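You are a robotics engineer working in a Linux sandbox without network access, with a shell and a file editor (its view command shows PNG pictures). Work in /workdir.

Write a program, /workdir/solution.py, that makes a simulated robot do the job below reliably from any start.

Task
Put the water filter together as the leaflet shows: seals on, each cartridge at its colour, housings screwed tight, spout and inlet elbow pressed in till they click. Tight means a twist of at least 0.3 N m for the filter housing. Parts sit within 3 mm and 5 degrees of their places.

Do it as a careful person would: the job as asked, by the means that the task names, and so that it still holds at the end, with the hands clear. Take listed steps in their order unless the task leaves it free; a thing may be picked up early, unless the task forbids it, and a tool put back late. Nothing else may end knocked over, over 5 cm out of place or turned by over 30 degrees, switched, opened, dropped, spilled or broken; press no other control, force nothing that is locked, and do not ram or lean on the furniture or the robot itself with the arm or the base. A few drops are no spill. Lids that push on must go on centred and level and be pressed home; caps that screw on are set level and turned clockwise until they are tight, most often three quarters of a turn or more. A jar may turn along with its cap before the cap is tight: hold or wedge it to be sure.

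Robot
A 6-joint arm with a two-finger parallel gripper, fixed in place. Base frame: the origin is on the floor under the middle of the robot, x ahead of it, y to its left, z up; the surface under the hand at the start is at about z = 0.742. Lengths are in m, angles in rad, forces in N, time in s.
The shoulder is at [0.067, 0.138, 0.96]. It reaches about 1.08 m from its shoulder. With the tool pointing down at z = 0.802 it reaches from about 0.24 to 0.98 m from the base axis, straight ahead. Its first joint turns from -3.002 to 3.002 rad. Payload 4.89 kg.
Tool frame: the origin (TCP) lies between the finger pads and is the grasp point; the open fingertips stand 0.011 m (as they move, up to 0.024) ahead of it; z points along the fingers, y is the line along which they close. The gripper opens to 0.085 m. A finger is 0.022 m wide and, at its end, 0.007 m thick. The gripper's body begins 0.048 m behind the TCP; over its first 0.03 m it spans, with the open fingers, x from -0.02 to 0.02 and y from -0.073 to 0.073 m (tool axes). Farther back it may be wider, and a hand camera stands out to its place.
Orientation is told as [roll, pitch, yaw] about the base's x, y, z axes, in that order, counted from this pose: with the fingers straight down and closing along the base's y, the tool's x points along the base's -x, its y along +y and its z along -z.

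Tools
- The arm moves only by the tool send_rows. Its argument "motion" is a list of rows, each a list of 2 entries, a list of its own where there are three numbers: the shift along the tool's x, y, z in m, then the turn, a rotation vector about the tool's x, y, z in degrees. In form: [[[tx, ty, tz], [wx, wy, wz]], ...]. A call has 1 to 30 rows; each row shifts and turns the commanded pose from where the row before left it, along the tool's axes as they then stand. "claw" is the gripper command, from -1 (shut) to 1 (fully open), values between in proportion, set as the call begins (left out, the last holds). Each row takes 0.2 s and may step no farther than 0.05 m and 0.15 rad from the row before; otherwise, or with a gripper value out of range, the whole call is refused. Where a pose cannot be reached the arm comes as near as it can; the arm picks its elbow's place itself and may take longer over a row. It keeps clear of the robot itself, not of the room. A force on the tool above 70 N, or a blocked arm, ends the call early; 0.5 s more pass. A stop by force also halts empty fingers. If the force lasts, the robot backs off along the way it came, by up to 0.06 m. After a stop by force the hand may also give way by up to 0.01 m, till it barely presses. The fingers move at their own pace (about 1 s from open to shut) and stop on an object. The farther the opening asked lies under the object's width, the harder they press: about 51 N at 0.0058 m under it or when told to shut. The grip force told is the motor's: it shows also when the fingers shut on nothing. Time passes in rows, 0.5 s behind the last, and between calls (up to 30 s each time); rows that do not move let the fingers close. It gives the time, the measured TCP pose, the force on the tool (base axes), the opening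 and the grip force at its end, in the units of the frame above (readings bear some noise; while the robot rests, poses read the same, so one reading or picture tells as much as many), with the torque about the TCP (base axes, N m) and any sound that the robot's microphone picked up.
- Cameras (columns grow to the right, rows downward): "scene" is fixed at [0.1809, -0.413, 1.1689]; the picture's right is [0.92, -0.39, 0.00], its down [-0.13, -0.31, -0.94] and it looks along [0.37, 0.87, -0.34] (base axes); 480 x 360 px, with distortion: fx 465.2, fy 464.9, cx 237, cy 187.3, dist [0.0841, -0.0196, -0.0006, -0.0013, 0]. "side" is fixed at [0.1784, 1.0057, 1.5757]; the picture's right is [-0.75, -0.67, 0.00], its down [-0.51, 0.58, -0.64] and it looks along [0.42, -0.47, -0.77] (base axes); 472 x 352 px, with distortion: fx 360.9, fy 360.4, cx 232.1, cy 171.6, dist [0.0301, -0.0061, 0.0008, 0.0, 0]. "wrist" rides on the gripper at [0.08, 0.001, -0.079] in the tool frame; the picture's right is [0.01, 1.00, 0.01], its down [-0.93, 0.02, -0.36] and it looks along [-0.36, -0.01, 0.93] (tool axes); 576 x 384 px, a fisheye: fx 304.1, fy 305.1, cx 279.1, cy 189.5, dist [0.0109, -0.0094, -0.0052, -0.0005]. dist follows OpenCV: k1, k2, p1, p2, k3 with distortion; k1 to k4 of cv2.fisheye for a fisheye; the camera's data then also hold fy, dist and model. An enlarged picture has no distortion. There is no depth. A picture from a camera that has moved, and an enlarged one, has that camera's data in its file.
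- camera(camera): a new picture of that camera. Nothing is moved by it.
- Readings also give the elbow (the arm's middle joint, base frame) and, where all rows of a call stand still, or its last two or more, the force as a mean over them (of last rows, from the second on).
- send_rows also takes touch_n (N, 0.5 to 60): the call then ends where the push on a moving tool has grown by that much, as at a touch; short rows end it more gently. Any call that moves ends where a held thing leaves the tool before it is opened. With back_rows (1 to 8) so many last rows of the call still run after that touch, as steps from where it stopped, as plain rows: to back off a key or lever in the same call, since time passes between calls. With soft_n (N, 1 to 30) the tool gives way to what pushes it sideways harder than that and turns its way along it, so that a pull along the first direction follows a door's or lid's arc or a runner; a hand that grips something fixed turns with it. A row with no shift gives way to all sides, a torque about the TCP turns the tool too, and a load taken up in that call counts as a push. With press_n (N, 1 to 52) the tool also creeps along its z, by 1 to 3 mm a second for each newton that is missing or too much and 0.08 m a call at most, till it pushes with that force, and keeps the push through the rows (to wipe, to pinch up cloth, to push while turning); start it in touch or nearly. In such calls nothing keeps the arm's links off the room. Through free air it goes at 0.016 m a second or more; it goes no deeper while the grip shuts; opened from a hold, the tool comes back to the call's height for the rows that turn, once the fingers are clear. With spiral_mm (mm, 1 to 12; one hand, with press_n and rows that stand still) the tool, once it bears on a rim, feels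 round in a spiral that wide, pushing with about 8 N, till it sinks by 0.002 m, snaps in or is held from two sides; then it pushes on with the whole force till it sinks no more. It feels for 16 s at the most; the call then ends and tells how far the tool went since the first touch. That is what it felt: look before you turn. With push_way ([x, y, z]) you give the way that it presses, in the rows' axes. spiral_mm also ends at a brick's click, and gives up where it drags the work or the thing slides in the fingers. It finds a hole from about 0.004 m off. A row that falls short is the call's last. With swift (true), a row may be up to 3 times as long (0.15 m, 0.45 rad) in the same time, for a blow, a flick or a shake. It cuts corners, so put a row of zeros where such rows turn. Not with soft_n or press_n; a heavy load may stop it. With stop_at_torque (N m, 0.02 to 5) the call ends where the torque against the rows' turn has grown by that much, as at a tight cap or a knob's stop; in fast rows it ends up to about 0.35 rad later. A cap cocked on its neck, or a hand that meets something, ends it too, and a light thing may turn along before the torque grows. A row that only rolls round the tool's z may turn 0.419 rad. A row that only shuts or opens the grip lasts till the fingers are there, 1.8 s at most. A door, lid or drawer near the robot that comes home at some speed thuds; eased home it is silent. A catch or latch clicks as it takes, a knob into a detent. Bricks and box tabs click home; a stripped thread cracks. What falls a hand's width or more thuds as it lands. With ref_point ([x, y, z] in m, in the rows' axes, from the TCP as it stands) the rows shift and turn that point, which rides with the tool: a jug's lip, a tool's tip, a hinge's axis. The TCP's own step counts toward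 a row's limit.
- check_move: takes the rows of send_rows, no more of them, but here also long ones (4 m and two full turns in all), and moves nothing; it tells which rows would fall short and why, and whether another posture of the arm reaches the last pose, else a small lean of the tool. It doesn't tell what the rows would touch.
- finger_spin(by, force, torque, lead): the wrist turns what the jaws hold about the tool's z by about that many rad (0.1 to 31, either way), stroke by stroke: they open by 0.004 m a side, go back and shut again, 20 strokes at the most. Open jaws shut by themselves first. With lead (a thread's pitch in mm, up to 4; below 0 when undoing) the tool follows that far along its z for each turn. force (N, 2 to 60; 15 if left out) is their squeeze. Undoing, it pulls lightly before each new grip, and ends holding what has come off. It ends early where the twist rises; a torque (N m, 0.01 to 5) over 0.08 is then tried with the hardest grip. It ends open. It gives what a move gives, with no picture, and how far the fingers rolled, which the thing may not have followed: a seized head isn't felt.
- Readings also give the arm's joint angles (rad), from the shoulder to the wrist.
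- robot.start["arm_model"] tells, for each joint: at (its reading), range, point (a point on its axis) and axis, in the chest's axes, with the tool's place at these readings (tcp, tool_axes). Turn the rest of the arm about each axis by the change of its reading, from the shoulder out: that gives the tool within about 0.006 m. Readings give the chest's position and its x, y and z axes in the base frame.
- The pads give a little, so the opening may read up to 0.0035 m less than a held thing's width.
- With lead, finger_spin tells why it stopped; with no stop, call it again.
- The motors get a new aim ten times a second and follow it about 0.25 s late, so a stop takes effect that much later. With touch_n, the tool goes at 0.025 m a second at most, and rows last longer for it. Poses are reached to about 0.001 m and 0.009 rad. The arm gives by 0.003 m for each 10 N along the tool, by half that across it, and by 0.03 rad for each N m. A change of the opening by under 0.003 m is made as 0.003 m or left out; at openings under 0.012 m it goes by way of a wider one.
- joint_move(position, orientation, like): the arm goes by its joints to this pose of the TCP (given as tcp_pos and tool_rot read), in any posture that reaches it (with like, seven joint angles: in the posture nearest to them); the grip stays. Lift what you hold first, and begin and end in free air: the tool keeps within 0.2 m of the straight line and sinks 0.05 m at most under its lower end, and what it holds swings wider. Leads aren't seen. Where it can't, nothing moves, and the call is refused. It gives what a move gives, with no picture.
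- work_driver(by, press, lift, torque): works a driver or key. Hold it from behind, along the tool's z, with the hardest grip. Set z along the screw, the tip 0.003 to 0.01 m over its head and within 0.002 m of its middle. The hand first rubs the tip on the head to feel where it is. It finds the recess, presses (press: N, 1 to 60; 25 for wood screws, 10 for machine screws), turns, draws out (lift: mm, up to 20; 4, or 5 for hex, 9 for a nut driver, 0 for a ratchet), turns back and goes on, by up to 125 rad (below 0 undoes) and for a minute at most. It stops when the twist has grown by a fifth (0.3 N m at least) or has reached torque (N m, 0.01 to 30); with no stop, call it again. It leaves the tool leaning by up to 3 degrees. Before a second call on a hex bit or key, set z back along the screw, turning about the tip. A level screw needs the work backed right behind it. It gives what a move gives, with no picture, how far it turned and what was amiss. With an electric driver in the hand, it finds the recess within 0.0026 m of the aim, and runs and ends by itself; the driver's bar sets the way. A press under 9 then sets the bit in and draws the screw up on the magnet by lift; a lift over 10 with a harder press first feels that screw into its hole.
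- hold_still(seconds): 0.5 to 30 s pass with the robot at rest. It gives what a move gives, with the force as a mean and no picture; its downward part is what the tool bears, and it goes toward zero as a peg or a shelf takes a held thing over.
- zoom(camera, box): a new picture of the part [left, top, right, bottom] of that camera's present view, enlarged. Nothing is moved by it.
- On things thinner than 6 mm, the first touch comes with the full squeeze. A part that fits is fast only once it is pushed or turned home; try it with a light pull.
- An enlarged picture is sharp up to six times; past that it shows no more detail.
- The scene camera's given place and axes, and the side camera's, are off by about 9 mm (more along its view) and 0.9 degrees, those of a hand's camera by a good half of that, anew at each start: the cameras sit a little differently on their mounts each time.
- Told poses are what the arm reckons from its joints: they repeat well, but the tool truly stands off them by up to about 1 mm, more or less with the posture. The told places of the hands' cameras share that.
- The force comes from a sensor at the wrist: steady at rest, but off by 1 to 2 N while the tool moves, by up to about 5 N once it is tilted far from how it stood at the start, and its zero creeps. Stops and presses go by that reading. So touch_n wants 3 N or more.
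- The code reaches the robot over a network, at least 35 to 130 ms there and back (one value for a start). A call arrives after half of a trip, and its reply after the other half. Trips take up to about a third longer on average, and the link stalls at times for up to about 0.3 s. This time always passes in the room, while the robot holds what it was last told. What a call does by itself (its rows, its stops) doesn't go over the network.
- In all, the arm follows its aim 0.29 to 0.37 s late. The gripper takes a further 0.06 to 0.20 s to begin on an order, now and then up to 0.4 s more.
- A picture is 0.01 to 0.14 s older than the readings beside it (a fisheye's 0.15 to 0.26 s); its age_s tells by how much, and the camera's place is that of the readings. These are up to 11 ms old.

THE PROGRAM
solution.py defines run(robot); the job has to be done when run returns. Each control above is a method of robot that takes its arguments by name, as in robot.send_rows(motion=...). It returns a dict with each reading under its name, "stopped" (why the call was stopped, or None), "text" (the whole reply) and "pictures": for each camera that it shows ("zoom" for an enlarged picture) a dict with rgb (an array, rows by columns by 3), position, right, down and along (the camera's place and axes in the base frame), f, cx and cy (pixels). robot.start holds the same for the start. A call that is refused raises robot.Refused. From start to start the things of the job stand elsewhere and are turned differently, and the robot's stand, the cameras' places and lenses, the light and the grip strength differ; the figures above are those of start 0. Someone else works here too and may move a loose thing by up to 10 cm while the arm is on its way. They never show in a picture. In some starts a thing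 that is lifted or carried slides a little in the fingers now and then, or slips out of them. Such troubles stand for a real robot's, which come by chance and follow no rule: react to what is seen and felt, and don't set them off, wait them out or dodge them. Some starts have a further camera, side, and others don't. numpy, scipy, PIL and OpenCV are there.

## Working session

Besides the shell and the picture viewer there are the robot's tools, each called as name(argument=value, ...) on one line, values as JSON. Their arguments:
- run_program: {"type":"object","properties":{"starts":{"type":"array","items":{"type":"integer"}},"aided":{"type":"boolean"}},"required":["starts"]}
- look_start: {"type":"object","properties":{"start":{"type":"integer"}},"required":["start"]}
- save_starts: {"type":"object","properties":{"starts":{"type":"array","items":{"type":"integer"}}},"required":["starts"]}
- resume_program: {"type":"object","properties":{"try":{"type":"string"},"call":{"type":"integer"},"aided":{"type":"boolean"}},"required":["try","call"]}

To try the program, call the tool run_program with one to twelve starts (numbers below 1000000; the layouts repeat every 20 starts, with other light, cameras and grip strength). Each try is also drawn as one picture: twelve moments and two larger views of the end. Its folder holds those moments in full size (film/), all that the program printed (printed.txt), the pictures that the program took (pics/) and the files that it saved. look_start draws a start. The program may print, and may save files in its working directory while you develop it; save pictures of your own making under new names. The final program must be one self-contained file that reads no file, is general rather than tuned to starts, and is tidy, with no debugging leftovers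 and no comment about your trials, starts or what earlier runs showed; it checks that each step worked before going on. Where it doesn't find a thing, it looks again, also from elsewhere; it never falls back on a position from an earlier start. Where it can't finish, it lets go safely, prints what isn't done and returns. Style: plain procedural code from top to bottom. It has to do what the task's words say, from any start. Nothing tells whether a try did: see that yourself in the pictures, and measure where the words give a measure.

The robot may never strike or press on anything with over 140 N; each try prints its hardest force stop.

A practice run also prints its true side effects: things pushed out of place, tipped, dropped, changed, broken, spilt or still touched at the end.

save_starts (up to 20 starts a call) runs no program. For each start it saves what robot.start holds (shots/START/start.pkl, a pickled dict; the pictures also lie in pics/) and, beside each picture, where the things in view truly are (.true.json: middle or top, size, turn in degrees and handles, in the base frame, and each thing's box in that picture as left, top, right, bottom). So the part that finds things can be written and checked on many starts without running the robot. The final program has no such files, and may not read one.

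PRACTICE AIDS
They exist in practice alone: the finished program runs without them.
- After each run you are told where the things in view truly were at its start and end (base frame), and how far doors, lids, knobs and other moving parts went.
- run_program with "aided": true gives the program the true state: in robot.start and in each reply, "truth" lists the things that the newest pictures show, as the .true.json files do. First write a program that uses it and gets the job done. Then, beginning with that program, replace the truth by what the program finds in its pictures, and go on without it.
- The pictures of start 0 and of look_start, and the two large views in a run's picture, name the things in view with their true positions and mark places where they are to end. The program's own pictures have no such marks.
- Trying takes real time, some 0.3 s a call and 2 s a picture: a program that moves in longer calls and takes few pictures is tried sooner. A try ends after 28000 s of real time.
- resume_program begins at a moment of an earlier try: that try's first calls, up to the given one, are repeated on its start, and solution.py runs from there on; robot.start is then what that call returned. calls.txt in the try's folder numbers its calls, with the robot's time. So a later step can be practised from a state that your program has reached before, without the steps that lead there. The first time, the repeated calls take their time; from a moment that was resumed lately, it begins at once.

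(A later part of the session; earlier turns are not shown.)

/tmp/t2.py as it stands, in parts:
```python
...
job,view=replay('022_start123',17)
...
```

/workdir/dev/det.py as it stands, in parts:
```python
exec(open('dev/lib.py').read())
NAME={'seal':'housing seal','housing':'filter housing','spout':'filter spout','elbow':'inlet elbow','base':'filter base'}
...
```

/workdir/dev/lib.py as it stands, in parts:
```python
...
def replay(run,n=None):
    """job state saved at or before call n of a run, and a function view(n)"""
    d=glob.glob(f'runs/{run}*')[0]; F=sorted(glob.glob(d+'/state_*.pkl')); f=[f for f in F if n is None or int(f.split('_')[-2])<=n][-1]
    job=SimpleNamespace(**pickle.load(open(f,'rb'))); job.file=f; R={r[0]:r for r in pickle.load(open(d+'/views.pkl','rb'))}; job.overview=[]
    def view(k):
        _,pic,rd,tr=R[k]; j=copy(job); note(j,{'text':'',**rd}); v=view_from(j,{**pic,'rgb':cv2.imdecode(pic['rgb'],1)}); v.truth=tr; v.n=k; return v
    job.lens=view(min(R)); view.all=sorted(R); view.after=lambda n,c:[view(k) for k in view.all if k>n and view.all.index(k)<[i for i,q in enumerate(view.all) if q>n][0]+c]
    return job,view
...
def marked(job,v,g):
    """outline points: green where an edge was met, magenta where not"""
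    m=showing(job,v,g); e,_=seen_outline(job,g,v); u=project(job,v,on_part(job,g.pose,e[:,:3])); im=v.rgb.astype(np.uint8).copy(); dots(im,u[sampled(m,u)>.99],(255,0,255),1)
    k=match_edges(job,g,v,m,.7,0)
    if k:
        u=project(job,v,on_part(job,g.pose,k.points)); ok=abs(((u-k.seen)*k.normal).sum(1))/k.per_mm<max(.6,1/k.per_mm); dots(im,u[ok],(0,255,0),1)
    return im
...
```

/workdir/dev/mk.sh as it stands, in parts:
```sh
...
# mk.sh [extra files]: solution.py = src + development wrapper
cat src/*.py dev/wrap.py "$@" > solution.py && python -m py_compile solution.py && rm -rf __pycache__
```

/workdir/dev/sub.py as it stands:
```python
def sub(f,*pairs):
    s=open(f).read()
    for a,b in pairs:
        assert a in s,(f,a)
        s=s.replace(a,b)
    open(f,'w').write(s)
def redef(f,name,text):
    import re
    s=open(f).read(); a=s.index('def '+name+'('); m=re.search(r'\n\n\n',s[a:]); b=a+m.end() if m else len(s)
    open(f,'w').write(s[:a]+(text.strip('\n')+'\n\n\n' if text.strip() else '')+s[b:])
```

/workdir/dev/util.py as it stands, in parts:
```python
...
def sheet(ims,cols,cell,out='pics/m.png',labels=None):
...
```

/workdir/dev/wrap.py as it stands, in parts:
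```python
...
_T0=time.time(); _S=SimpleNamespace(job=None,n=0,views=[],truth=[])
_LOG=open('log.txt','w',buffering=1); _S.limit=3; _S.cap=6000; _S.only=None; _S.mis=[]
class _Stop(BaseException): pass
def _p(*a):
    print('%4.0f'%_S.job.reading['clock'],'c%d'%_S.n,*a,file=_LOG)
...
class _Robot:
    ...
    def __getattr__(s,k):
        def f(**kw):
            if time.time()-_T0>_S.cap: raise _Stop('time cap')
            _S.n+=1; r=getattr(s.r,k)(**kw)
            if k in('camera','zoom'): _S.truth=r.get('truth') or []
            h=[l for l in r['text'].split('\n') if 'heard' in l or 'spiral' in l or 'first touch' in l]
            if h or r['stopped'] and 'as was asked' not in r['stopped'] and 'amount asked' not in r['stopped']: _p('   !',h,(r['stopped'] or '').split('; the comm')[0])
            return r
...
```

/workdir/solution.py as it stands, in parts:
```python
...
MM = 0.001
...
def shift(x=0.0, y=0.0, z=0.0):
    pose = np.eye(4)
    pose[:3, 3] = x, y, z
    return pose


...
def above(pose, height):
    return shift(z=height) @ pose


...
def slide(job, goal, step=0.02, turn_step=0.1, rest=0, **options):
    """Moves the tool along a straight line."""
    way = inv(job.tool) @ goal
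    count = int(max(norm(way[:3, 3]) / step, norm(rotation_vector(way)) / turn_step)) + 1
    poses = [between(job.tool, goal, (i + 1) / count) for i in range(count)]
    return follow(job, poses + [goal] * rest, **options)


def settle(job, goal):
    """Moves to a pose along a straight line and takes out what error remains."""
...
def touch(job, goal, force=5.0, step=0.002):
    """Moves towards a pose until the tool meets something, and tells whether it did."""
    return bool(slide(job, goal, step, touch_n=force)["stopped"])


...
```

```bash
cd /workdir; cat dev/mk.sh; python - <<'E'
exec(open('dev/sub.py').read())
sub('dev/wrap.py',("            if k in('camera','zoom'): _S.truth","""            print(_S.n,k,{a:(len(b) if a=='motion' else np.round(b,2).tolist() if not isinstance(b,str) else b) for a,b in kw.items()},np.round(1000*np.array(r.get('tcp_pos',[0])),1),r.get('ft_force'),r.get('wrist_torque'),r.get('opening'),(r['stopped'] or '')[:60],file=_ALL)
            if k in('camera','zoom'): _S.truth"""),("_LOG=open(","_ALL=open('all.txt','w',buffering=1); _LOG=open("))
E
cat > dev/x_port.py <<'E'
_S.only=('elbow','spout')
def feel_for_seat(job,goal):
    tool=goal@job.grasp
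    def rep(tag): _p(tag,np.round(1000*(job.tool-tool)[:3,3]+[0,0,3.5],1),job.reading['ft_force'],(job.reading['stopped'] or '')[:22])
    settle(job,above(tool,0.016))
    for h in range(15,-1,-1):
        slide(job,above(tool,h*MM),rest=2); rep('   step %.1f'%(h+3.5))
        if job.reading['ft_force'][2]>20: break
    for force,step in ((3.5,0.0012),(4,0.002),(10,0.0012)):
        settle(job,above(tool,0.016)); touch(job,tool,force,step); rep('   touch %s %s'%(force,step))
    for off in ((1.5,0),(-1.5,0),(0,1.5),(0,-1.5),(3,0),(-3,0),(0,3),(0,-3)):
        t=shift(*(np.array(off)*MM))@tool
        slide(job,above(job.tool,t[2,3]+0.016-job.tool[2,3])); settle(job,above(t,0.016)); touch(job,t,10,0.0012); rep('   off %s'%(off,))
    slide(job,above(job.tool,t[2,3]+0.016-job.tool[2,3])); settle(job,above(tool,0.016)); touch(job,tool,10,0.0012); rep('   last')
E
bash dev/mk.sh dev/x_port.py; tail -22 solution.py | head -12; python dev/smoke.py | tail -3
```

```text
#!/bin/sh
# mk.sh [extra files]: solution.py = src + development wrapper
cat src/*.py dev/wrap.py "$@" > solution.py && python -m py_compile solution.py && rm -rf __pycache__
    if _S.only is None or th.kind in _S.only: _install(job,th,seat)
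_run=run
def run(robot):
    try:
        _run(_Robot(robot))
    except _Stop as e: print('dev stop:',e)
    except Exception: traceback.print_exc(file=sys.stdout,limit=-4)
    job=_S.job; _save('end'); pickle.dump(_S.views,open('views.pkl','wb')); print('t %.0f real %.0f cpu %.0f'%(job.reading['clock'],time.time()-_T0,time.process_time()),'mishaps at',_S.mis)
_S.only=('elbow','spout')
def feel_for_seat(job,goal):
    tool=goal@job.grasp
    def rep(tag): _p(tag,np.round(1000*(job.tool-tool)[:3,3]+[0,0,3.5],1),job.reading['ft_force'],(job.reading['stopped'] or '')[:22])
The water filter is assembled.
226 calls
```

run_program(starts=[126,129,130,135], aided=true)

```text
start 126: the program ran to its end; ended at 663 s after 412 calls; force stops 0; side effects: none; picture: runs/025_start126/film.png
truly, at the start (base frame, m): filter base middle [0.458, 0.162, 0.759], turned 178.0 degrees; housing seal middle [0.707, 0.332, 0.751], turned -83.0 degrees; white filter cartridge middle [0.404, 0.502, 0.777], turned -117.0 degrees; housing seal middle [0.717, 0.256, 0.751], turned -83.0 degrees; blue filter cartridge middle [0.339, 0.46, 0.777], turned 98.0 degrees; housing seal middle [0.726, 0.18, 0.751], turned -83.0 degrees; black filter cartridge middle [0.543, 0.473, 0.777], turned -57.0 degrees; filter housing middle [0.478, -0.012, 0.757], turned -41.0 degrees; filter housing middle [0.686, -0.113, 0.757], turned 129.0 degrees; filter housing middle [0.609, 0.053, 0.757], turned -174.0 degrees; filter spout middle [0.758, 0.059, 0.747], turned 48.0 degrees; inlet elbow middle [0.675, 0.449, 0.753], turned -108.0 degrees; spout holder middle [0.774, 0.043, 0.747], turned -64.0 degrees; seal holder middle [0.717, 0.256, 0.74], turned -83.0 degrees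; leaflet middle [0.919, 0.261, 0.873], turned -80.0 degrees
truly, at the end (base frame, m): filter base middle [0.458, 0.163, 0.759], turned 178.0 degrees; housing seal middle [0.707, 0.332, 0.751], turned -83.0 degrees; white filter cartridge middle [0.404, 0.502, 0.777], turned -117.0 degrees; housing seal middle [0.717, 0.256, 0.751], turned -83.0 degrees; blue filter cartridge middle [0.339, 0.46, 0.777], turned 98.0 degrees; housing seal middle [0.726, 0.18, 0.751], turned -83.0 degrees; black filter cartridge middle [0.543, 0.473, 0.777], turned -57.0 degrees; filter housing middle [0.478, -0.012, 0.757], turned -41.0 degrees; filter housing middle [0.686, -0.113, 0.757], turned 129.0 degrees; filter housing middle [0.609, 0.053, 0.757], turned -174.0 degrees; filter spout middle [0.241, 0.238, 0.74], turned -133.0 degrees; inlet elbow middle [0.607, 0.157, 0.791], turned 178.0 degrees; spout holder middle [0.774, 0.043, 0.747], turned -64.0 degrees; seal holder middle [0.717, 0.256, 0.74], turned -83.0 degrees
Mishap with the spout: the spout does not stand in its port
Mishap with the spout: the spout does not stand in its port
Mishap with the spout: the spout does not stand in its port
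dev stop: mishaps
t 662 real 663 cpu 134 mishaps at [282, 305, 411]

start 129: the program ran to its end; ended at 319 s after 128 calls; force stops 0; side effects: none; picture: runs/025_start129/film.png
truly, at the start (base frame, m): filter base middle [0.551, -0.282, 0.772], turned -12.0 degrees; housing seal middle [0.753, -0.475, 0.759], turned -139.0 degrees; white filter cartridge middle [0.904, -0.18, 0.792], turned 97.0 degrees; housing seal middle [0.698, -0.522, 0.759], turned -139.0 degrees; blue filter cartridge middle [0.924, -0.379, 0.792], turned 80.0 degrees; housing seal middle [0.643, -0.569, 0.758], turned -139.0 degrees; black filter cartridge middle [0.793, -0.13, 0.792], turned 57.0 degrees; filter housing middle [0.34, -0.396, 0.77], turned 123.0 degrees; filter housing middle [0.223, -0.566, 0.77], turned 101.0 degrees; filter housing middle [0.386, -0.649, 0.77], turned -63.0 degrees; filter spout middle [0.575, -0.601, 0.765], turned 107.0 degrees; inlet elbow middle [0.912, -0.45, 0.765], turned -2.0 degrees
truly, at the end (base frame, m): filter base middle [0.551, -0.282, 0.772], turned -12.0 degrees; housing seal middle [0.753, -0.475, 0.759], turned -139.0 degrees; white filter cartridge middle [0.904, -0.18, 0.792], turned 97.0 degrees; housing seal middle [0.698, -0.522, 0.759], turned -139.0 degrees; blue filter cartridge middle [0.924, -0.379, 0.792], turned 80.0 degrees; housing seal middle [0.643, -0.569, 0.758], turned -139.0 degrees; black filter cartridge middle [0.793, -0.13, 0.792], turned 57.0 degrees; filter housing middle [0.34, -0.396, 0.77], turned 123.0 degrees; filter housing middle [0.223, -0.566, 0.77], turned 101.0 degrees; filter housing middle [0.386, -0.649, 0.77], turned -63.0 degrees; filter spout middle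 [0.575, -0.601, 0.765], turned 107.0 degrees; inlet elbow middle [0.912, -0.45, 0.765], turned -2.0 degrees; elbow holder middle [0.881, -0.45, 0.758], turned -102.0 degrees; seal holder middle [0.698, -0.522, 0.749], turned -139.0 degrees; spout holder middle [0.54, -0.605, 0.758], turned -150.0 degrees; leaflet middle [0.771, -0.721, 0.875], turned -149.0 degrees
Mishap with the elbow: the hand cannot get at the elbow
Mishap with the elbow: the hand cannot get at the elbow
Mishap with the elbow: the hand cannot get at the elbow
dev stop: mishaps
t 288 real 485 cpu 251 mishaps at [91, 109, 127]

start 130: the program ran to its end; ended at 502 s after 304 calls; force stops 0; side effects: none; picture: runs/025_start130/film.png
truly, at the start (base frame, m): 
truly, at the end (base frame, m): 
The water filter is assembled.
t 502 real 508 cpu 97 mishaps at []

start 135: the program ran to its end; ended at 499 s after 312 calls; force stops 0; side effects: none; picture: runs/025_start135/film.png
truly, at the start (base frame, m): filter base middle [0.576, 0.11, 0.77], turned 162.0 degrees; housing seal middle [0.852, 0.097, 0.76], turned -101.0 degrees; white filter cartridge middle [0.618, 0.31, 0.789], turned 16.0 degrees; housing seal middle [0.837, 0.023, 0.76], turned -101.0 degrees; blue filter cartridge middle [0.839, 0.282, 0.789], turned -117.0 degrees; housing seal middle [0.822, -0.052, 0.76], turned -101.0 degrees; black filter cartridge middle [0.744, 0.28, 0.789], turned 125.0 degrees; filter housing middle [0.477, -0.193, 0.768], turned -95.0 degrees; filter housing middle [0.533, -0.346, 0.768], turned -15.0 degrees; filter housing middle [0.693, -0.247, 0.768], turned 113.0 degrees; filter spout middle [0.788, -0.213, 0.758], turned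 171.0 degrees; inlet elbow middle [0.978, 0.175, 0.763], turned -139.0 degrees; seal holder middle [0.837, 0.023, 0.749], turned -101.0 degrees
truly, at the end (base frame, m): filter base middle [0.573, 0.111, 0.77], turned 162.0 degrees; housing seal middle [0.852, 0.097, 0.76], turned -101.0 degrees; white filter cartridge middle [0.618, 0.31, 0.789], turned 16.0 degrees; housing seal middle [0.837, 0.023, 0.76], turned -101.0 degrees; blue filter cartridge middle [0.839, 0.282, 0.789], turned -117.0 degrees; housing seal middle [0.822, -0.052, 0.76], turned -101.0 degrees; black filter cartridge middle [0.744, 0.28, 0.789], turned 125.0 degrees; filter housing middle [0.477, -0.193, 0.768], turned -95.0 degrees; filter housing middle [0.533, -0.346, 0.768], turned -15.0 degrees; filter housing middle [0.693, -0.247, 0.768], turned 113.0 degrees; filter spout middle [0.437, 0.18, 0.854], turned 161.0 degrees; inlet elbow middle [0.725, 0.06, 0.805], turned 161.0 degrees; seal holder middle [0.837, 0.023, 0.749], turned -101.0 degrees; elbow holder middle [0.96, 0.206, 0.757], turned -77.0 degrees
The water filter is assembled.
t 499 real 510 cpu 91 mishaps at []
```

```bash
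cd /workdir; for s in 126 135; do echo "#### $s"; awk '/== elbow/{f=1} f' runs/025_start$s/log.txt | cut -c1-150 | head -95; done
```

```text
#### 126
 143 c71 == elbow real 236
 161 c80 measure elbow True 0.91 (695.0 434.8 754.0) t90 moved 0.6 err[0.  0.6 0.3]
 161 c81 take elbow w 33 cost 0.0 tilt 25 awk 2.5
 184 c92   taken dz -0.6 open 33.1
 190 c95   base moved False 0.56 316 [-0.2  0.6  0. ]
 191 c97   in hand [1.9 1.2 1.1] [-0.8 -0.8  1.1] 0.81 err[0.5 1.2 3.5] lean 65
 196 c101    step 18.5 [ 0.2 -0.  18.4] [1.9, -2.3, -0.2] 
 197 c102    step 17.5 [-0.8  0.2 17.3] [2.0, -1.9, -0.2] 
 198 c103    step 16.5 [ 0.3  0.2 17.6] [2.0, -1.9, -0.1] 
 199 c104    step 15.5 [ 0.5  0.1 14.2] [2.2, -2.0, -0.4] 
 201 c105    step 14.5 [-0.3 -0.6 15. ] [2.0, -2.2, 0.0] 
 202 c106    step 13.5 [-0.2  0.5 14.3] [2.2, -2.4, -0.2] 
 203 c107    step 12.5 [ 0.3  0.2 12.5] [1.7, -0.2, 2.7] 
 205 c108    step 11.5 [ 0.   0.4 10.5] [2.6, -1.8, -0.7] 
 206 c109    step 10.5 [ 0.2 -0.  10.5] [3.0, 0.8, -0.3] 
 207 c110    step 9.5 [ 0.1  0.2 10.2] [4.7, 1.4, 1.2] 
 208 c111    step 8.5 [ 0.1 -0.3  8.8] [4.6, 1.1, 0.7] 
 210 c112    step 7.5 [ 0.1 -0.5  7.3] [4.3, -1.3, -0.2] 
 211 c113    step 6.5 [ 0.1 -0.5  7. ] [4.3, -1.1, 1.2] 
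 212 c114    step 5.5 [0.  0.1 5.7] [3.7, -3.1, 1.2] 
 214 c115    step 4.5 [-0.1 -0.   3.5] [4.2, -2.3, 0.8] 
 215 c116    step 3.5 [0.  0.4 3.6] [1.7, -4.2, -0.5] 
 220 c120    touch 3.5 0.0012 [-0.7  0.3 12.3] [2.0, -1.5, -0.7] stopped in row 8: the 
 225 c124    touch 4 0.002 [-0.5  0.4  5.4] [1.0, -1.6, -0.6] stopped in row 8: the 
 231 c128    touch 10 0.0012 [-0.1 -0.4  3.8] [-0.8, -2.3, 1.5] 
 237 c133    off (1.5, 0) [ 2.4 -0.  15.3] [1.5, -1.5, 0.2] stopped in row 8: the 
 242 c136    off (-1.5, 0) [-1.3  0.1  4.1] [5.0, -1.3, 1.3] 
 249 c141    off (0, 1.5) [-1.   0.5  4.9] [-1.6, -5.2, 2.7] 
 253 c145    off (0, -1.5) [-0.2 -1.3 15.5] [2.0, -1.5, -0.1] stopped in row 7: the 
 257 c148    off (3, 0) [ 3.6 -0.4 15.7] [1.7, -1.8, -0.2] stopped in row 8: the 
 262 c151    off (-3, 0) [-1.8  0.4 12.6] [4.5, -1.2, -1.5] stopped in row 10: the
 266 c154    off (0, 3) [ 0.3  2.5 15.6] [2.1, -1.9, 0.5] stopped in row 8: the 
 269 c157    off (0, -3) [-0.4 -2.6 15.4] [1.5, -1.5, 0.9] stopped in row 8: the 
 275 c160    last [-1.3  0.8  4. ] [-1.2, -1.6, 0.8] 
 275 c160   seated (-1.3 0.6 3.8) t0 [-1.2, -1.6, 0.8]
 285 c168   seated (0.0 0.0 1.3) t0 [-0.2, -1.4, -1.1]
 285 c168   turn 46.7 0.84
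 301 c174   seated (-0.0 0.0 0.0) t0 [0.4, -2.3, 0.2]
 311 c182   seated (0.0 0.0 1.6) t1 [-0.3, 0.1, 0.4]
 311 c182   turn -0.8 0.74
 318 c188    ! ['heard: snap'] 
 325 c190   push 52 proud -0.5
 333 c196   seated (0.1 -0.0 0.0) t0 [0.7, -2.8, -1.4]
 333 c196   turn -0.4 0.81
 333 c196 == spout real 386
 344 c205 measure spout True 0.69 (746.2 131.0 738.6) t82 moved 1.6 err[ 0.1  1.1 -0.1]
 344 c206 take spout w 21 cost 0.0 tilt 35 awk 1.6
 371 c213   taken dz -0.4 open 20.5
 378 c216   base moved False 0.72 397 [-0.6 -0.3 -0.1]
 379 c218   in hand [ 2.7  0.3 -4.7] [-0.2  8.3  0.3] 0.69 err[ 0.3 -0.1 -1.4] lean 47
 383 c221    step 18.5 [ 0.2  0.  18.2] [1.9, -3.6, -1.3] 
 384 c222    step 17.5 [-1.   0.  18.4] [1.5, -3.4, -0.9] 
 385 c223    step 16.5 [ 0.1  0.  16.2] [1.8, -3.0, -1.3] 
 387 c224    step 15.5 [ 0.2 -0.2 15.1] [1.5, -2.9, -1.3] 
 388 c225    step 14.5 [ 0.2 -0.3 15. ] [1.9, -3.0, -1.5] 
 389 c226    step 13.5 [ 0.1 -0.2 13.7] [2.0, -3.1, 0.9] 
 390 c227    step 12.5 [-0.3  0.1 13.5] [1.2, -3.1, 6.7] 
 392 c228    step 11.5 [-0.1  0.1 13.6] [1.8, -3.8, 13.3] 
 393 c229    step 10.5 [-0.3  0.3 13.4] [-0.7, -3.1, 23.0] 
 398 c233    touch 3.5 0.0012 [ 0.  -0.5 13.8] [1.5, -3.2, 0.1] stopped in row 8: the 
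 400 c235    touch 4 0.002 [ 0.  -0.4 14. ] [1.8, -3.2, -0.7] stopped in row 5: the 
 404 c238    touch 10 0.0012 [-0.2 -0.5 13.8] [1.3, -2.6, 0.0] stopped in row 9: the 
 409 c242    off (1.5, 0) [ 0.7  0.2 13.9] [1.7, -3.0, -0.2] stopped in row 8: the 
 416 c247    off (-1.5, 0) [-2.6  0.9 11.1] [2.0, -2.7, -1.3] stopped in row 11: the
 422 c252    off (0, 1.5) [-1.2  1.  12.1] [-0.1, -3.3, -0.3] stopped in row 10: the
 426 c255    off (0, -1.5) [-0.3 -0.7 14. ] [1.9, -3.0, 0.4] stopped in row 9: the 
 430 c258    off (3, 0) [ 2.8  0.2 14.2] [2.0, -3.3, -0.5] stopped in row 9: the 
 437 c263    off (-3, 0) [-2.5  0.7  7.3] [2.1, -3.0, -0.2] stopped in row 14: the
 442 c267    off (0, 3) [ 0.5  2.9 13.9] [2.0, -3.6, -0.4] stopped in row 8: the 
 446 c270    off (0, -3) [ 0.  -3.1 14.1] [1.7, -2.5, 0.4] stopped in row 8: the 
 451 c274    last [-0.4 -0.1 13.4] [1.5, -3.3, 0.2] stopped in row 9: the 
 451 c274   seated (0.0 0.1 13.3) t0 [1.5, -3.3, 0.2]
 462 c282 MISHAP the spout does not stand in its port ['click_in', 'measure_turn'] (375.4 126.5 1011.6) t165 0.0331 [0.4, 0.9, -0.4]
 473 c290   base 0.98 moved 0.4 -0.0deg err[-0.3 -0.2  0.5]
 484 c299 measure spout True 0.74 (317.7 169.2 775.5) t17 moved 8.2 err[ 1.9  1.2 -2.7]
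 484 c299   seated (1.0 -1.3 7.5) t17 [1.0, -0.4, 0.2]
 494 c305 MISHAP the spout does not stand in its port ['click_in', 'measure_turn'] (437.5 63.0 956.9) t139 0.0331 [1.0, -0.8, 0.1]
 505 c313   base 0.99 moved 0.4 0.1deg err[-0.1 -0.1  0.7]
 538 c331 measure spout True 0.79 (323.1 183.8 767.9) t11 moved 16.5 err[ 1.4  6.9 -6.1]
 538 c332 take spout w 8 cost 0.0 tilt 11 awk 0.1
 561 c340   taken dz -0.6 open 7.6
 564 c343   base moved False 0.85 431 [-0.3  0.1 -0.1]
 565 c345   in hand [0. 0. 0.] [ 0. -0.  0.] 0.46 err[-4.2  4.7 -5.5] lean 3
 568 c348    step 18.5 [ 0.9 -0.4 18.8] [0.0, -0.2, -0.7] 
 570 c349    step 17.5 [ 0.   0.6 17.8] [0.3, -0.2, -0.9] 
 571 c350    step 16.5 [-0.2 -0.1 16.4] [0.1, 0.2, -0.6] 
 572 c351    step 15.5 [-0.1 -0.3 14.9] [0.3, -0.4, -0.7] 
 574 c352    step 14.5 [ 0.   0.8 15.2] [0.1, 0.1, -1.0] 
 575 c353    step 13.5 [-0.1 -0.5 12.6] [0.1, 0.0, -0.9] 
 576 c354    step 12.5 [-0.1 -0.5 12.6] [0.3, -0.1, -0.8] 
 577 c355    step 11.5 [-0.3  0.8 11.5] [0.4, 0.1, -0.6] 
 579 c356    step 10.5 [ 0.  -0.3 10.5] [0.3, -0.1, -0.6] 
 580 c357    step 9.5 [ 0.2 -0.2  9.6] [0.3, -0.1, -0.6] 
 581 c358    step 8.5 [0.2 1.  8.4] [0.6, 0.0, -0.8] 
 582 c359    step 7.5 [ 0.  -0.2  8.3] [0.4, 0.0, -1.1] 
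#### 135
 140 c69 == elbow real 219
 157 c78 measure elbow True 0.87 (988.6 150.3 764.1) t90 moved 0.1 err[ 0.4 -0.1  0.5]
 157 c79 take elbow w 35 cost 0.0 tilt 35 awk 2.0
 186 c91   taken dz -0.6 open 35.6
 192 c94   base moved False 0.51 272 [0.3 0.3 0. ]
 193 c96   in hand [0. 0. 0.] [0. 0. 0.] 0.59 err[ 1.5 -0.5  2. ] lean 55
 200 c103    step 18.5 [ 0.2 -0.7 18.9] [-0.1, 4.2, 1.5] 
 201 c104    step 17.5 [ 0.6  0.2 17.7] [-0.1, 3.9, 1.5] 
 203 c105    step 16.5 [ 0.2  0.2 17.1] [0.2, 4.2, 4.3] 
 204 c106    step 15.5 [-0.   0.2 17.1] [0.8, 6.7, 10.0] 
 205 c107    step 14.5 [-0.   0.  17.1] [0.2, 7.2, 14.9] 
 206 c108    step 13.5 [ 0.3 -0.2 17. ] [-1.0, 8.1, 24.8] 
 210 c112    touch 3.5 0.0012 [-0.5 -0.8 17.4] [0.2, 4.0, 2.6] stopped in row 3: the 
 213 c114    touch 4 0.002 [ 0.1 -0.7 17.6] [0.1, 4.3, 1.6] stopped in row 4: the 
 217 c117    touch 10 0.0012 [-0.  -0.8 17.2] [-0.2, 3.3, 2.4] stopped in row 7: the 
 224 c122    off (1.5, 0) [ 2.3 -1.   6.3] [2.3, 2.5, 7.1] 
 230 c127    off (-1.5, 0) [-0.9 -0.7 15.8] [1.3, 4.6, 3.0] stopped in row 12: the
 237 c132    off (0, 1.5) [-0.7  0.5  3.9] [0.1, 3.6, 1.8] 
 241 c135    off (0, -1.5) [-0.  -0.7 15.3] [-2.6, 5.1, 3.2] stopped in row 7: the 
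 244 c138    off (3, 0) [ 2.9 -0.6 17.6] [-0.1, 4.1, 1.8] stopped in row 7: the 
 249 c141    off (-3, 0) [-1.7  0.2 14.9] [3.0, 4.0, 2.4] stopped in row 10: the
 253 c144    off (0, 3) [-0.4  1.4 15.7] [-1.2, 2.2, 2.8] stopped in row 8: the 
 257 c147    off (0, -3) [ 0.4 -3.5 17.3] [0.0, 4.1, 1.2] stopped in row 8: the 
 263 c151    last [-0.5  0.7  3.8] [-2.3, 3.0, 2.1] 
 263 c151   seated (-0.8 0.5 3.8) t0 [-2.3, 3.0, 2.1]
 273 c159   seated (0.0 -0.0 1.3) t0 [0.3, -1.2, 0.1]
 273 c159   turn -1.0 0.89
 280 c163    ! ['heard: snap'] 
 286 c165   push 52 proud 0.0
 293 c171   seated (-0.0 0.0 0.4) t0 [0.3, -1.6, 0.9]
 293 c171   turn -0.7 0.89
 293 c171 == spout real 345
 306 c180 measure spout True 0.74 (850.5 -256.8 774.5) t100 moved 1.3 err[ 0.6 -0.2  0.1]
 306 c181 take spout w 23 cost 0.0 tilt 40 awk 1.7
 323 c188   taken dz -0.6 open 22.0
 332 c192   base moved False 0.75 394 [-0.  -1.  -0.1]
 333 c194   in hand [-0.9 -0.1  1. ] [ 0.1  0.1 -0.2] 0.81 err[ 0.7 -0.1 -0.3] lean 60
 338 c199    step 18.5 [-0.1  0.  19.2] [0.2, 0.1, 1.9] 
 339 c200    step 17.5 [-0.2 -0.5 16.8] [0.1, 0.4, 2.1] 
 340 c201    step 16.5 [ 0.9  0.2 16.9] [0.3, 0.0, 1.8] 
 342 c202    step 15.5 [-1.   0.1 15.5] [0.6, 0.2, 1.8] 
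 343 c203    step 14.5 [ 0.1 -0.8 14.1] [0.5, 0.1, 1.9] 
 344 c204    step 13.5 [ 0.8 -0.3 13.8] [3.1, -2.6, 4.4] 
 346 c205    step 12.5 [ 0.5 -0.3 13.7] [4.8, -3.9, 8.2] 
 347 c206    step 11.5 [ 0.5 -0.4 13.3] [6.2, -4.8, 13.3] 
 348 c207    step 10.5 [ 0.7 -0.4  8.6] [9.4, -5.5, 5.1] 
 349 c208    step 9.5 [ 0.5 -0.6  8.5] [12.4, -6.0, 1.8] 
 351 c209    step 8.5 [0.  0.4 8.4] [11.2, -7.4, 1.9] 
 352 c210    step 7.5 [-0.3  0.2  8.3] [12.2, -5.8, 5.2] 
 353 c211    step 6.5 [-0.1  0.1  6.8] [10.8, -3.6, 6.3] 
 354 c212    step 5.5 [-0.2  0.1  5.1] [11.0, -3.5, 6.1] 
 356 c213    step 4.5 [-0.3  0.3  5. ] [10.5, -3.1, 5.2] 
 357 c214    step 3.5 [-0.1  0.5  2.8] [8.7, -1.9, 4.0] 
 362 c218    touch 3.5 0.0012 [-0.5  0.1 13.6] [0.2, 0.2, 2.0] stopped in row 8: the 
 364 c220    touch 4 0.002 [ 0.2 -0.3 15. ] [0.2, 0.3, 1.5] stopped in row 5: the 
 370 c224    touch 10 0.0012 [ 0.  -0.1  4.4] [-1.3, 2.3, 2.4] 
 374 c227    off (1.5, 0) [ 1.  -0.3 13.7] [-1.7, 1.1, 4.2] stopped in row 9: the 
 381 c232    off (-1.5, 0) [-0.4 -0.4  4.4] [5.9, 0.5, 4.9] 
 387 c235    off (0, 1.5) [0.3 0.2 3.1] [-1.4, -2.3, 2.2] 
 392 c238    off (0, -1.5) [ 0.4 -0.4  4.9] [0.5, 4.7, 4.0] 
 396 c241    off (3, 0) [ 2.  -0.1 14.4] [-3.3, 0.4, 4.4] stopped in row 8: the 
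 400 c244    off (-3, 0) [-3.1  0.5 16.1] [-0.5, 0.3, 2.7] stopped in row 7: the 
 403 c247    off (0, 3) [-0.1  3.  16.1] [-0.1, 0.8, 2.7] stopped in row 7: the 
 409 c252    off (0, -3) [-1.2 -3.5 16.2] [-0.1, 0.8, 3.7] stopped in row 8: the 
 415 c256    last [ 0.4 -0.3  3.1] [0.0, 0.3, 1.8] 
 415 c256   seated (-0.0 -0.7 3.2) t0 [0.0, 0.3, 1.8]
 427 c264   seated (0.0 0.0 -2.3) t1 [-0.4, 0.6, 0.0]
 427 c264   turn -18.1 0.81
 439 c269   seated (0.0 -0.0 0.0) t0 [-0.5, 0.0, 0.1]
 449 c277   seated (0.0 -0.1 -1.5) t1 [-0.4, -0.6, 0.4]
 449 c277   turn 7.6 0.75
 462 c286   seated (0.0 0.0 0.0) t0 [-0.4, -0.5, 0.2]
 472 c294   seated (0.0 -0.0 -1.5) t1 [-0.6, -0.1, 0.0]
 472 c294   turn 2.2 0.66
 484 c302   seated (0.0 0.0 0.0) t0 [-0.5, -0.4, 0.2]
 484 c303    ! ['heard: snap'] 
 499 c312   seated (0.0 -0.0 -1.8) t1 [-0.8, -0.4, 0.0]
 499 c312   turn 1.2 0.67
```

```bash
cd /workdir; cat src/30_camera.py src/34_fit.py
```

```text
# ---------------------------------------------------------------- pictures

def camera_pose(picture):
    pose = np.eye(4)
    pose[:3] = np.c_[picture["right"], picture["down"], picture["along"], picture["position"]]
    return pose


def eye_of(job, view):
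    """The camera's true pose for a view: the told one, corrected for how it sits on its bracket."""
    return view.told @ job.bracket


def pixels(view, points):
    """Where points, given in the camera's axes, lie in the picture."""
    if view.fisheye is None:
        return points[..., :2] / np.maximum(points[..., 2:], 0.01) * view.focal + view.centre
    radius = np.hypot(points[..., 0], points[..., 1]) + 1e-9
    angle = np.arctan2(radius, points[..., 2])
    stretch = np.polyval([*view.fisheye[::-1], 1], np.minimum(angle, 1.3) ** 2)
    return points[..., :2] * (angle * stretch / radius)[..., None] * view.focal + view.centre


def project(job, view, points):
    return pixels(view, apply(inv(eye_of(job, view)), points))


def tints(rgb):
    """Redness, blueness and brightness, as logarithms."""
    r, g, b = np.moveaxis(np.log(rgb + 6), -1, 0)
    return np.stack([r - g, b - g, (r + g + b) / 3], -1)


def table_shading(tint, usual, spread):
    """The tint of the bare table all over a picture, with its shadows and sheen, which change over spread pixels."""
    small = cv2.resize(tint, None, fx=0.125, fy=0.125, interpolation=cv2.INTER_AREA)
    rough = cv2.resize(tint ** 2, small.shape[1::-1], interpolation=cv2.INTER_AREA) - small ** 2
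    possible = (norm((small - usual) / [0.3, 0.25, 0.9], axis=2) < 1) & ((small - usual) @ [1, 0, 0.3] < 0.21)
    plain = possible / (1 + rough.sum(2) / 0.03 ** 2) ** 2
    shading = np.full_like(small, usual)
    for tolerance, blur in ((0.15, 6), (0.1, 4), (0.06, 2), (0.04, 1), (0.03, 1)):
        weight = plain / (1 + (((small - shading) / [1, 1, 2.5]) ** 2).sum(2) / tolerance ** 2) ** 2
        sums = cv2.GaussianBlur(np.dstack([(small - shading) * weight[..., None], weight]), (0, 0), blur * spread / 8)
        shading += sums[..., :3] / (sums[..., 3:] + 0.02)
    return cv2.resize(shading, tint.shape[1::-1])


def view_from(job, picture):
    """A picture of the hand's camera, its tints counted from the table's, which cancels exposure and shade."""
    rgb = cv2.GaussianBlur(picture["rgb"].astype(np.float32), (0, 0), 0.8)
    tint = tints(rgb)
    if job.table_tint is None:              # the blue-green table is the least red of all large things
        lit = tint[tint[..., 2] > np.median(tint[..., 2]) - 0.5]
        job.table_tint = np.median(lit[lit[:, 0] < np.percentile(lit[:, 0], 40)], 0)
    shading = table_shading(tint, job.table_tint, 0.08 * picture["f"])
    typical = np.median(shading[::8, ::8], (0, 1))
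    sheen = np.clip((shading[..., 2:] - typical[2]) / 0.1, 0, 1) * (shading - typical)
    return SimpleNamespace(
        rgb=rgb, off_table=tint - shading, tint=tint - shading + sheen, odds=None,
        grain=0.8 + 1.5 * np.median(np.abs(rgb[::4, 2:] - rgb[::4, :-2])),
        told=camera_pose(picture), tool=job.tool, opening=job.reading["opening"],
        held=[posed(job.load, job.tool @ inv(job.grasp))] if job.load else [],
        centre=np.array([picture["cx"], picture["cy"]]), focal=np.array([picture["f"], picture.get("fy", picture["f"])]),
        fisheye=picture["dist"] if picture.get("model") == "fisheye" else None)


def unhidden(job, view, things=(), margin=2.0):
    """Mask of the picture that is covered neither by the fingers nor by these things."""
    mask = np.zeros(view.rgb.shape[:2], np.uint8)
    cv2.circle(mask, (mask.shape[1] // 2, mask.shape[0] // 2), int(0.93 * view.focal[0]), 1, -1)
    hand = hand_balls(job, view.opening)
    local = apply(inv(eye_of(job, view)) @ view.tool, hand[:, :3])
    radii = hand[:, 3:] + margin * MM
    rims = pixels(view, local[:, None] + radii[:, None] * unit(lattice((-1, -1, -1), (1, 1, 1), 1)))
    shapes = list(rims[local[:, 2] > 1.5 * radii[:, 0]])
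    for thing in things:
        for c in SHAPES[thing.kind]:
            rims = np.vstack([end + (r + margin) * spokes(c.axis, 16) for end, r in zip(c.ends, c.radii)])
            shapes.append(project(job, view, on_part(job, thing.pose, rims)))
        if thing.kind in BOXES:
            shapes.append(project(job, view, on_part(job, thing.pose, lattice(*BOXES[thing.kind], 60))))
    for shape in shapes:
        cv2.fillConvexPoly(mask, cv2.convexHull(shape.astype(np.int32)), 0)
    return mask


def sampled(image, places):
    """An image's values at these places; zero outside it."""
    flat = places.reshape(-1, 2).astype(np.float32)
    rows = np.resize(flat, (len(flat) // 1024 + 1, 1024, 2))
    values = cv2.remap(np.asarray(image, np.float32), rows, None, cv2.INTER_LINEAR)
    return values.reshape(rows.size // 2, -1)[:len(flat)].reshape(places.shape[:-1] + image.shape[2:])


def wide_view(job):
    return view_from(job, job.robot.camera(camera="wrist")["pictures"]["wrist"])


def close_view(job, point, radius):
    """An enlarged picture of what lies within radius of a point."""
    local = apply(inv(job.tool @ job.camera), point)
    size = np.array(job.lens.rgb.shape[1::-1])
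    half = np.clip(job.lens.focal[0] * np.arctan2(radius, norm(local)), 40, size[1] / 2 - 2)
    middle = np.clip(pixels(job.lens, local), half + 1, size - half - 1)
    box = np.r_[middle - half, middle + half].tolist()
    return view_from(job, job.robot.zoom(camera="wrist", box=box)["pictures"]["zoom"])


def go_and_look(job, point, earlier, distance=0.3, spin=False):
    """Takes the camera to where it sees a point from another side than in the earlier views.

    The hand stays higher than any part stands. With spin it is also turned otherwise than it was then.
    """
    tree, hand = obstacles(job), hand_balls(job, job.reading["opening"], job.load, job.grasp)
    sides = [unit(view.told[:3, 3] - point) for view in earlier]
    lowest_eye = job.table + (0.29 if job.load is None else 0.36)
    options = []
    for slant, bearing in [(0, 0)] + [(s, b) for s in (18, 34) for b in range(0, 360, 30)]:
        sight = turn("z", bearing * DEG) @ turn("y", slant * DEG) @ turn("z", -bearing * DEG)
        eye = shift(*point) @ sight @ shift(z=max(distance, (lowest_eye - point[2]) / sight[2, 2]))
        novelty = min([norm(sight[:3, 2] - side) for side in sides] + [0.75])
        blocked = tree.query(point + np.arange(0.07, 0.2, 0.01)[:, None] * sight[:3, 2])[0].min() < 0.015
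        for yaw, aside in np.array([(y, a) for y in range(0, 360, 30) for a in (0, 28, -28)]) * DEG:
            pose = (eye @ turn("z", yaw) @ turn("x", aside) @ turn("y", 12 * DEG) @ FINGERS_DOWN
                    @ shift(*-job.camera[:3, 3]))
            joints = joints_for(job.arm, pose)
            if joints is not None and pose[2, 2] < -0.68:
                turned = min([norm(pose[:3, 0] - view.tool[:3, 0]) for view in earlier] + [1.3])
                effort = np.abs(joints - job.joints) @ [2, 2, 1, 1, 1, 1] + 2 * abs(aside)
                options.append((novelty + spin * 0.5 * turned - 0.5 * blocked - 0.07 * effort, pose))
    for _, pose in sorted(options, key=lambda option: -option[0]):
        if clearance(job, tree, pose, hand, floor=-0.15) > 0.019:
            travel(job, pose)
            pause(job)
            return
    raise RuntimeError("there is no place to look from")


# ---------------------------------------------------------------- measuring a part by its edges

def ring_edge(centre, axis, radius, brighter=0):
    """Rows of point, direction and the way to the edge's brighter side (zero where that is unknown)."""
    out = spokes(axis, int(2.5 * radius) + 6)
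    return np.c_[centre + radius * out, np.cross(axis, out), brighter * out]


def line_edge(start, end, brighter=(0, 0, 0)):
    count = int(norm(np.subtract(end, start)) / 2.5) + 1
    points = np.linspace(start, end, 2 * count + 1)[1::2]
    return np.c_[points, np.tile([*unit(np.subtract(end, start)), *brighter], (count, 1))]


def chrome_edges(c, eye, up):
    """Chrome mirrors the table at its true outline; what shows is the band that mirrors the room."""
    out = spokes(c.axis, 90)
    normals = unit(out * c.length + c.axis * (c.radii[0] - c.radii[1]))
    sight = unit(eye - np.mean(c.ends, 0) - np.mean(c.radii) * out)
    facing = (sight * normals).sum(1)
    band = (facing > 0) & ((2 * facing[:, None] * normals - sight) @ up > 0)
    edges = [line_edge(c.ends[0] + c.radii[0] * way, c.ends[1] + c.radii[1] * way) for way in out[band != np.roll(band, 1)]]
    for end in c.rims:
        ways = out[band][::int(24 / c.radii[end])]
        edges.append(np.c_[c.ends[end] + c.radii[end] * ways, np.cross(c.axis, ways), 0 * ways])
    return edges


def outline(kind, eye, up):
    """The edges that a part shows to an eye, all in the part's own axes."""
    edges, cones, brighter = [np.zeros((0, 9))], SHAPES[kind], int(kind == "base")
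    if kind == "spout":
        edges, cones = sum((chrome_edges(c, eye, up) for c in cones), edges), []
    elif kind == "base":
        cones = cones[-2:]
        for x in NECK_X:
            corners = LABEL + [x, 0, 0]
            edges += [line_edge(a, b, unit(np.cross(b - a, UP))) for a, b in zip(corners, np.roll(corners, -1, 0))]
            edges.append(ring_edge((x, 0, NECK_HEIGHT), UP, 19.64, brighter))
    elif kind in BOXES:
        low, high = np.array(BOXES[kind], float)
        corners = lattice(low, high, 999)
        edges += [line_edge(a, b) for a in corners for b in corners if (a != b).sum() == 1 and (a <= b).all()
                  and ((a == b) & ((eye - a) * (2 * a - low - high) > 0)).any()]
    for c in cones:
        sight = eye - c.ends[0]
        aside = sight - c.axis * (sight @ c.axis)
        cosine = (c.radii[0] + (c.radii[1] - c.radii[0]) * (sight @ c.axis) / c.length) / norm(aside)
        for sine in np.sqrt(1 - cosine ** 2) * np.array([1, -1]) if abs(cosine) < 1 else ():
            out = cosine * unit(aside) + sine * np.cross(c.axis, unit(aside))
            edges.append(line_edge(c.ends[0] + c.radii[0] * out, c.ends[1] + c.radii[1] * out, brighter * out))
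        edges += [ring_edge(c.ends[end], c.axis, radius, brighter)
                  for end in c.rims for radius in (c.radii[end], c.bore) if radius]
    edges = np.vstack(edges)
    blue_on_blue = (edges[:, 2] == PORT_HEIGHT) & (((eye - edges[:, :3]) * edges[:, 6:]).sum(1) > 0)
    return edges[~blue_on_blue & ~hidden_by(kind, edges[:, :3], eye, 0.08)]


def hidden_by(kind, points, eye, depth):
    """For which points the line of sight runs through a shape, more than depth (mm) under its surface."""
    rays = points[:, None] + unit(eye - points[:, None]) * np.geomspace(0.8, 100, 26)[:, None]
    return inside(kind, rays, -depth).any(1)


def seen_outline(job, thing, view):
    """A thing's outline in a view, less what the base or a holder hides, and the eye, in the thing's axes."""
    eye = apply(inv(thing.pose), eye_of(job, view)[:3, 3]) / job.mm
    edges = outline(thing.kind, eye, thing.pose[2, :3])
    for other in others(job, thing):
        if other.kind in BOXES:
            points = on_part(job, inv(other.pose) @ thing.pose, np.vstack([edges[:, :3], eye])) / job.mm
            near = np.flatnonzero(inside(other.kind, points[:-1], 12))
            edges = np.delete(edges, near[hidden_by(other.kind, points[near], points[-1], 1.0)], 0)
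    return edges, eye


def match_edges(job, thing, view, mask, width, reach):
    """Pairs points of a part's outline with the picture's edges within width (mm) of them.

    First the outline as a whole is shifted, by up to reach (mm), to where it meets the most edges.
    """
    edges, eye = seen_outline(job, thing, view)
    place, ahead, bright = (project(job, view, on_part(job, thing.pose, edges[:, :3] + 0.1 * way))
                            for way in (0, edges[:, 3:6], edges[:, 6:]))
    shown = sampled(mask, place) > 0.99
    if shown.sum() < 12:
        return None
    place, tangent, bright = place[shown], unit(ahead - place)[shown], (bright - place)[shown]
    normal = tangent @ [[0, 1], [-1, 0]]
    side = np.sign((bright * normal).sum(1))[:, None]
    per_mm = view.focal[0] / np.median(norm(edges[shown, :3] - eye, axis=1))
    width, reach = max(width * per_mm, 2.5), reach * per_mm
    half = int(width + 1.5 * reach) + 2
    across = place[:, None] + np.arange(-half - 1, half + 2)[:, None] * normal[:, None]
    profile = sum(sampled(view.rgb, across + step * tangent[:, None]) for step in (-2, 0, 2)) / 3
    slope = (profile[:, 2:] - profile[:, :-2]) / 2
    strength = np.where(side != 0, np.maximum(slope.mean(2) * side, 0), np.sqrt((slope ** 2).mean(2)))
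    usable = sampled(mask, across) > 0.99
    strength *= (usable[:, 2:] & usable[:, :-2]) / view.grain
    rows = np.arange(len(place))
    shifts = lattice((-reach, -reach), (reach, reach), width / 3)
    expected = half + np.rint(shifts @ normal.T).astype(int)
    votes = ndimage.gaussian_filter1d(np.sqrt(strength), width / 3, axis=1)[rows, expected].sum(1)
    off = (np.arange(2 * half + 1) - expected[votes.argmax(), :, None]) / width
    peaks = (strength == ndimage.maximum_filter1d(strength, 3, axis=1)) & (abs(off) <= 1) & (strength > 1)
    best = (peaks * np.sqrt(strength) * np.exp(-off ** 2))[:, 1:-1].argmax(1) + 1
    left, peak, right = (strength[rows, best + step] for step in (-1, 0, 1))
    offset = best - half + 0.5 * (left - right) / np.minimum(left - 2 * peak + right, -1e-6)
    found = peaks[rows, best]
    return SimpleNamespace(view=view, points=edges[shown][found, :3], normal=normal[found], per_mm=per_mm,
                           seen=(place + offset[:, None] * normal)[found], shown=len(place))


def fit(job, thing, views, freedom=None, axes=None, reach=3.0, calibrate=False):
    """The thing in the nearby pose that best meets the edges in the views; its support is the share of edges met.

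    freedom tells how far it may well shift along (mm) and turn about (rad) the given axes.
    To calibrate is to find the kit's size and the camera's seat as well.
    """
    if freedom is None:
        freedom = (30, 30, 30 if calibrate else 0.3, 0, 0, 0.3) if thing.kind in BOXES else (20, 20, 20, 0.5, 0.5, 0.5)
    if axes is None:
        axes = shift(*middle_of(job, thing))
    masks = [showing(job, view, thing) for view in views]
    scales = np.r_[np.array(freedom[:3]) * MM, freedom[3:], [0.04] + [5 * MM] * 3 + [0.02] * 3][:13 if calibrate else 6]
    state = np.zeros(len(scales))
    if calibrate:
        state[6:] = np.r_[job.mm / MM - 1, job.bracket[:3, 3], rotation_vector(job.bracket)] / scales[6:]

    def moved(state):
        change = state * scales
        if calibrate:
            job.mm, job.bracket = MM * (1 + change[6]), shift(*change[7:10]) @ twist(change[10:])
        return axes @ shift(*change[:3]) @ twist(change[3:6]) @ inv(axes) @ thing.pose

    def misses(state):
        trial = moved(state)
        return np.concatenate([((project(job, m.view, on_part(job, trial, m.points)) - m.seen) * m.normal).sum(1)
                               / m.per_mm for m in matches])

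    result = copy(thing)
    result.support = result.shown = 0
    for width, shifting in ((3, reach), (2, reach / 2), (1.5, 0), (1, 0), (0.7, 0)):
        matches = [match_edges(job, result, view, mask, width, shifting) for view, mask in zip(views, masks)]
        matches = [match for match in matches if match]
        if not matches:
            return result
        miss = misses(state)
        slopes = np.array([misses(state + 1e-4 * step) - miss for step in np.eye(len(state))]).T / 1e-4
        step = np.zeros(len(state))
        for tolerance in np.geomspace(width + shifting, width / 3, 10):
            weighted = slopes.T * 0.3 / (1 + ((miss + slopes @ step) / tolerance) ** 2)
            step = -np.linalg.solve(weighted @ slopes + np.eye(len(state)), weighted @ miss + state)
        state += step
        result.pose = moved(state)
    near = np.concatenate([np.full(len(match.points), max(0.6, 1 / match.per_mm)) for match in matches])
    result.shown = sum(match.shown for match in matches)
    result.support = (np.abs(misses(state)) < near).sum() / max(result.shown, 50)
    return result


def showing(job, view, thing):
    """Mask of where neither the fingers nor other parts can hide a thing."""
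    eye = view.told[:3, 3]
    depth = np.inf if thing.kind in BOXES else norm(middle_of(job, thing) - eye) - 0.025
    covers = others(job, thing)
    if thing.kind == "base":
        covers = [other for other in covers if other.seat is None]
        covers += [posed(part, thing.pose @ part.seat) for part in job.things if part.seat is not None]
    covers = [other for other in covers if other.kind not in (*BOXES, "seal")]
    covers += [other for other in view.held if other.tag is not thing.tag]
    return unhidden(job, view, [other for other in covers if norm(middle_of(job, other) - eye) < depth])
```

```bash
cd /workdir; cat > dev/t_hand.py <<'E'
exec(open('dev/lib.py').read())
import re
ims=[];L=[]
for d in sorted(glob.glob('runs/02[345]_*')):
    kind=None
    for l in open(d+'/log.txt'):
        if ' take ' in l: kind=l.split()[3]
        if 'in hand' in l and kind==sys.argv[1]:
            n=int(l.split()[1][1:]); job,view=replay(d[5:],n); v=view(n); th=job.load; th.pose=job.tool@inv(job.grasp)
            ims.append(marked(job,v,th)); L.append(d[5:8]+d[-3:]+' %d '%n+re.sub(' +',' ',l[l.index('['):l.index(']',l.index(']')+1)+6]))
sheet(ims,4,400,labels=L); print(len(ims))
E
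python dev/t_hand.py spout
```

```text
12
```

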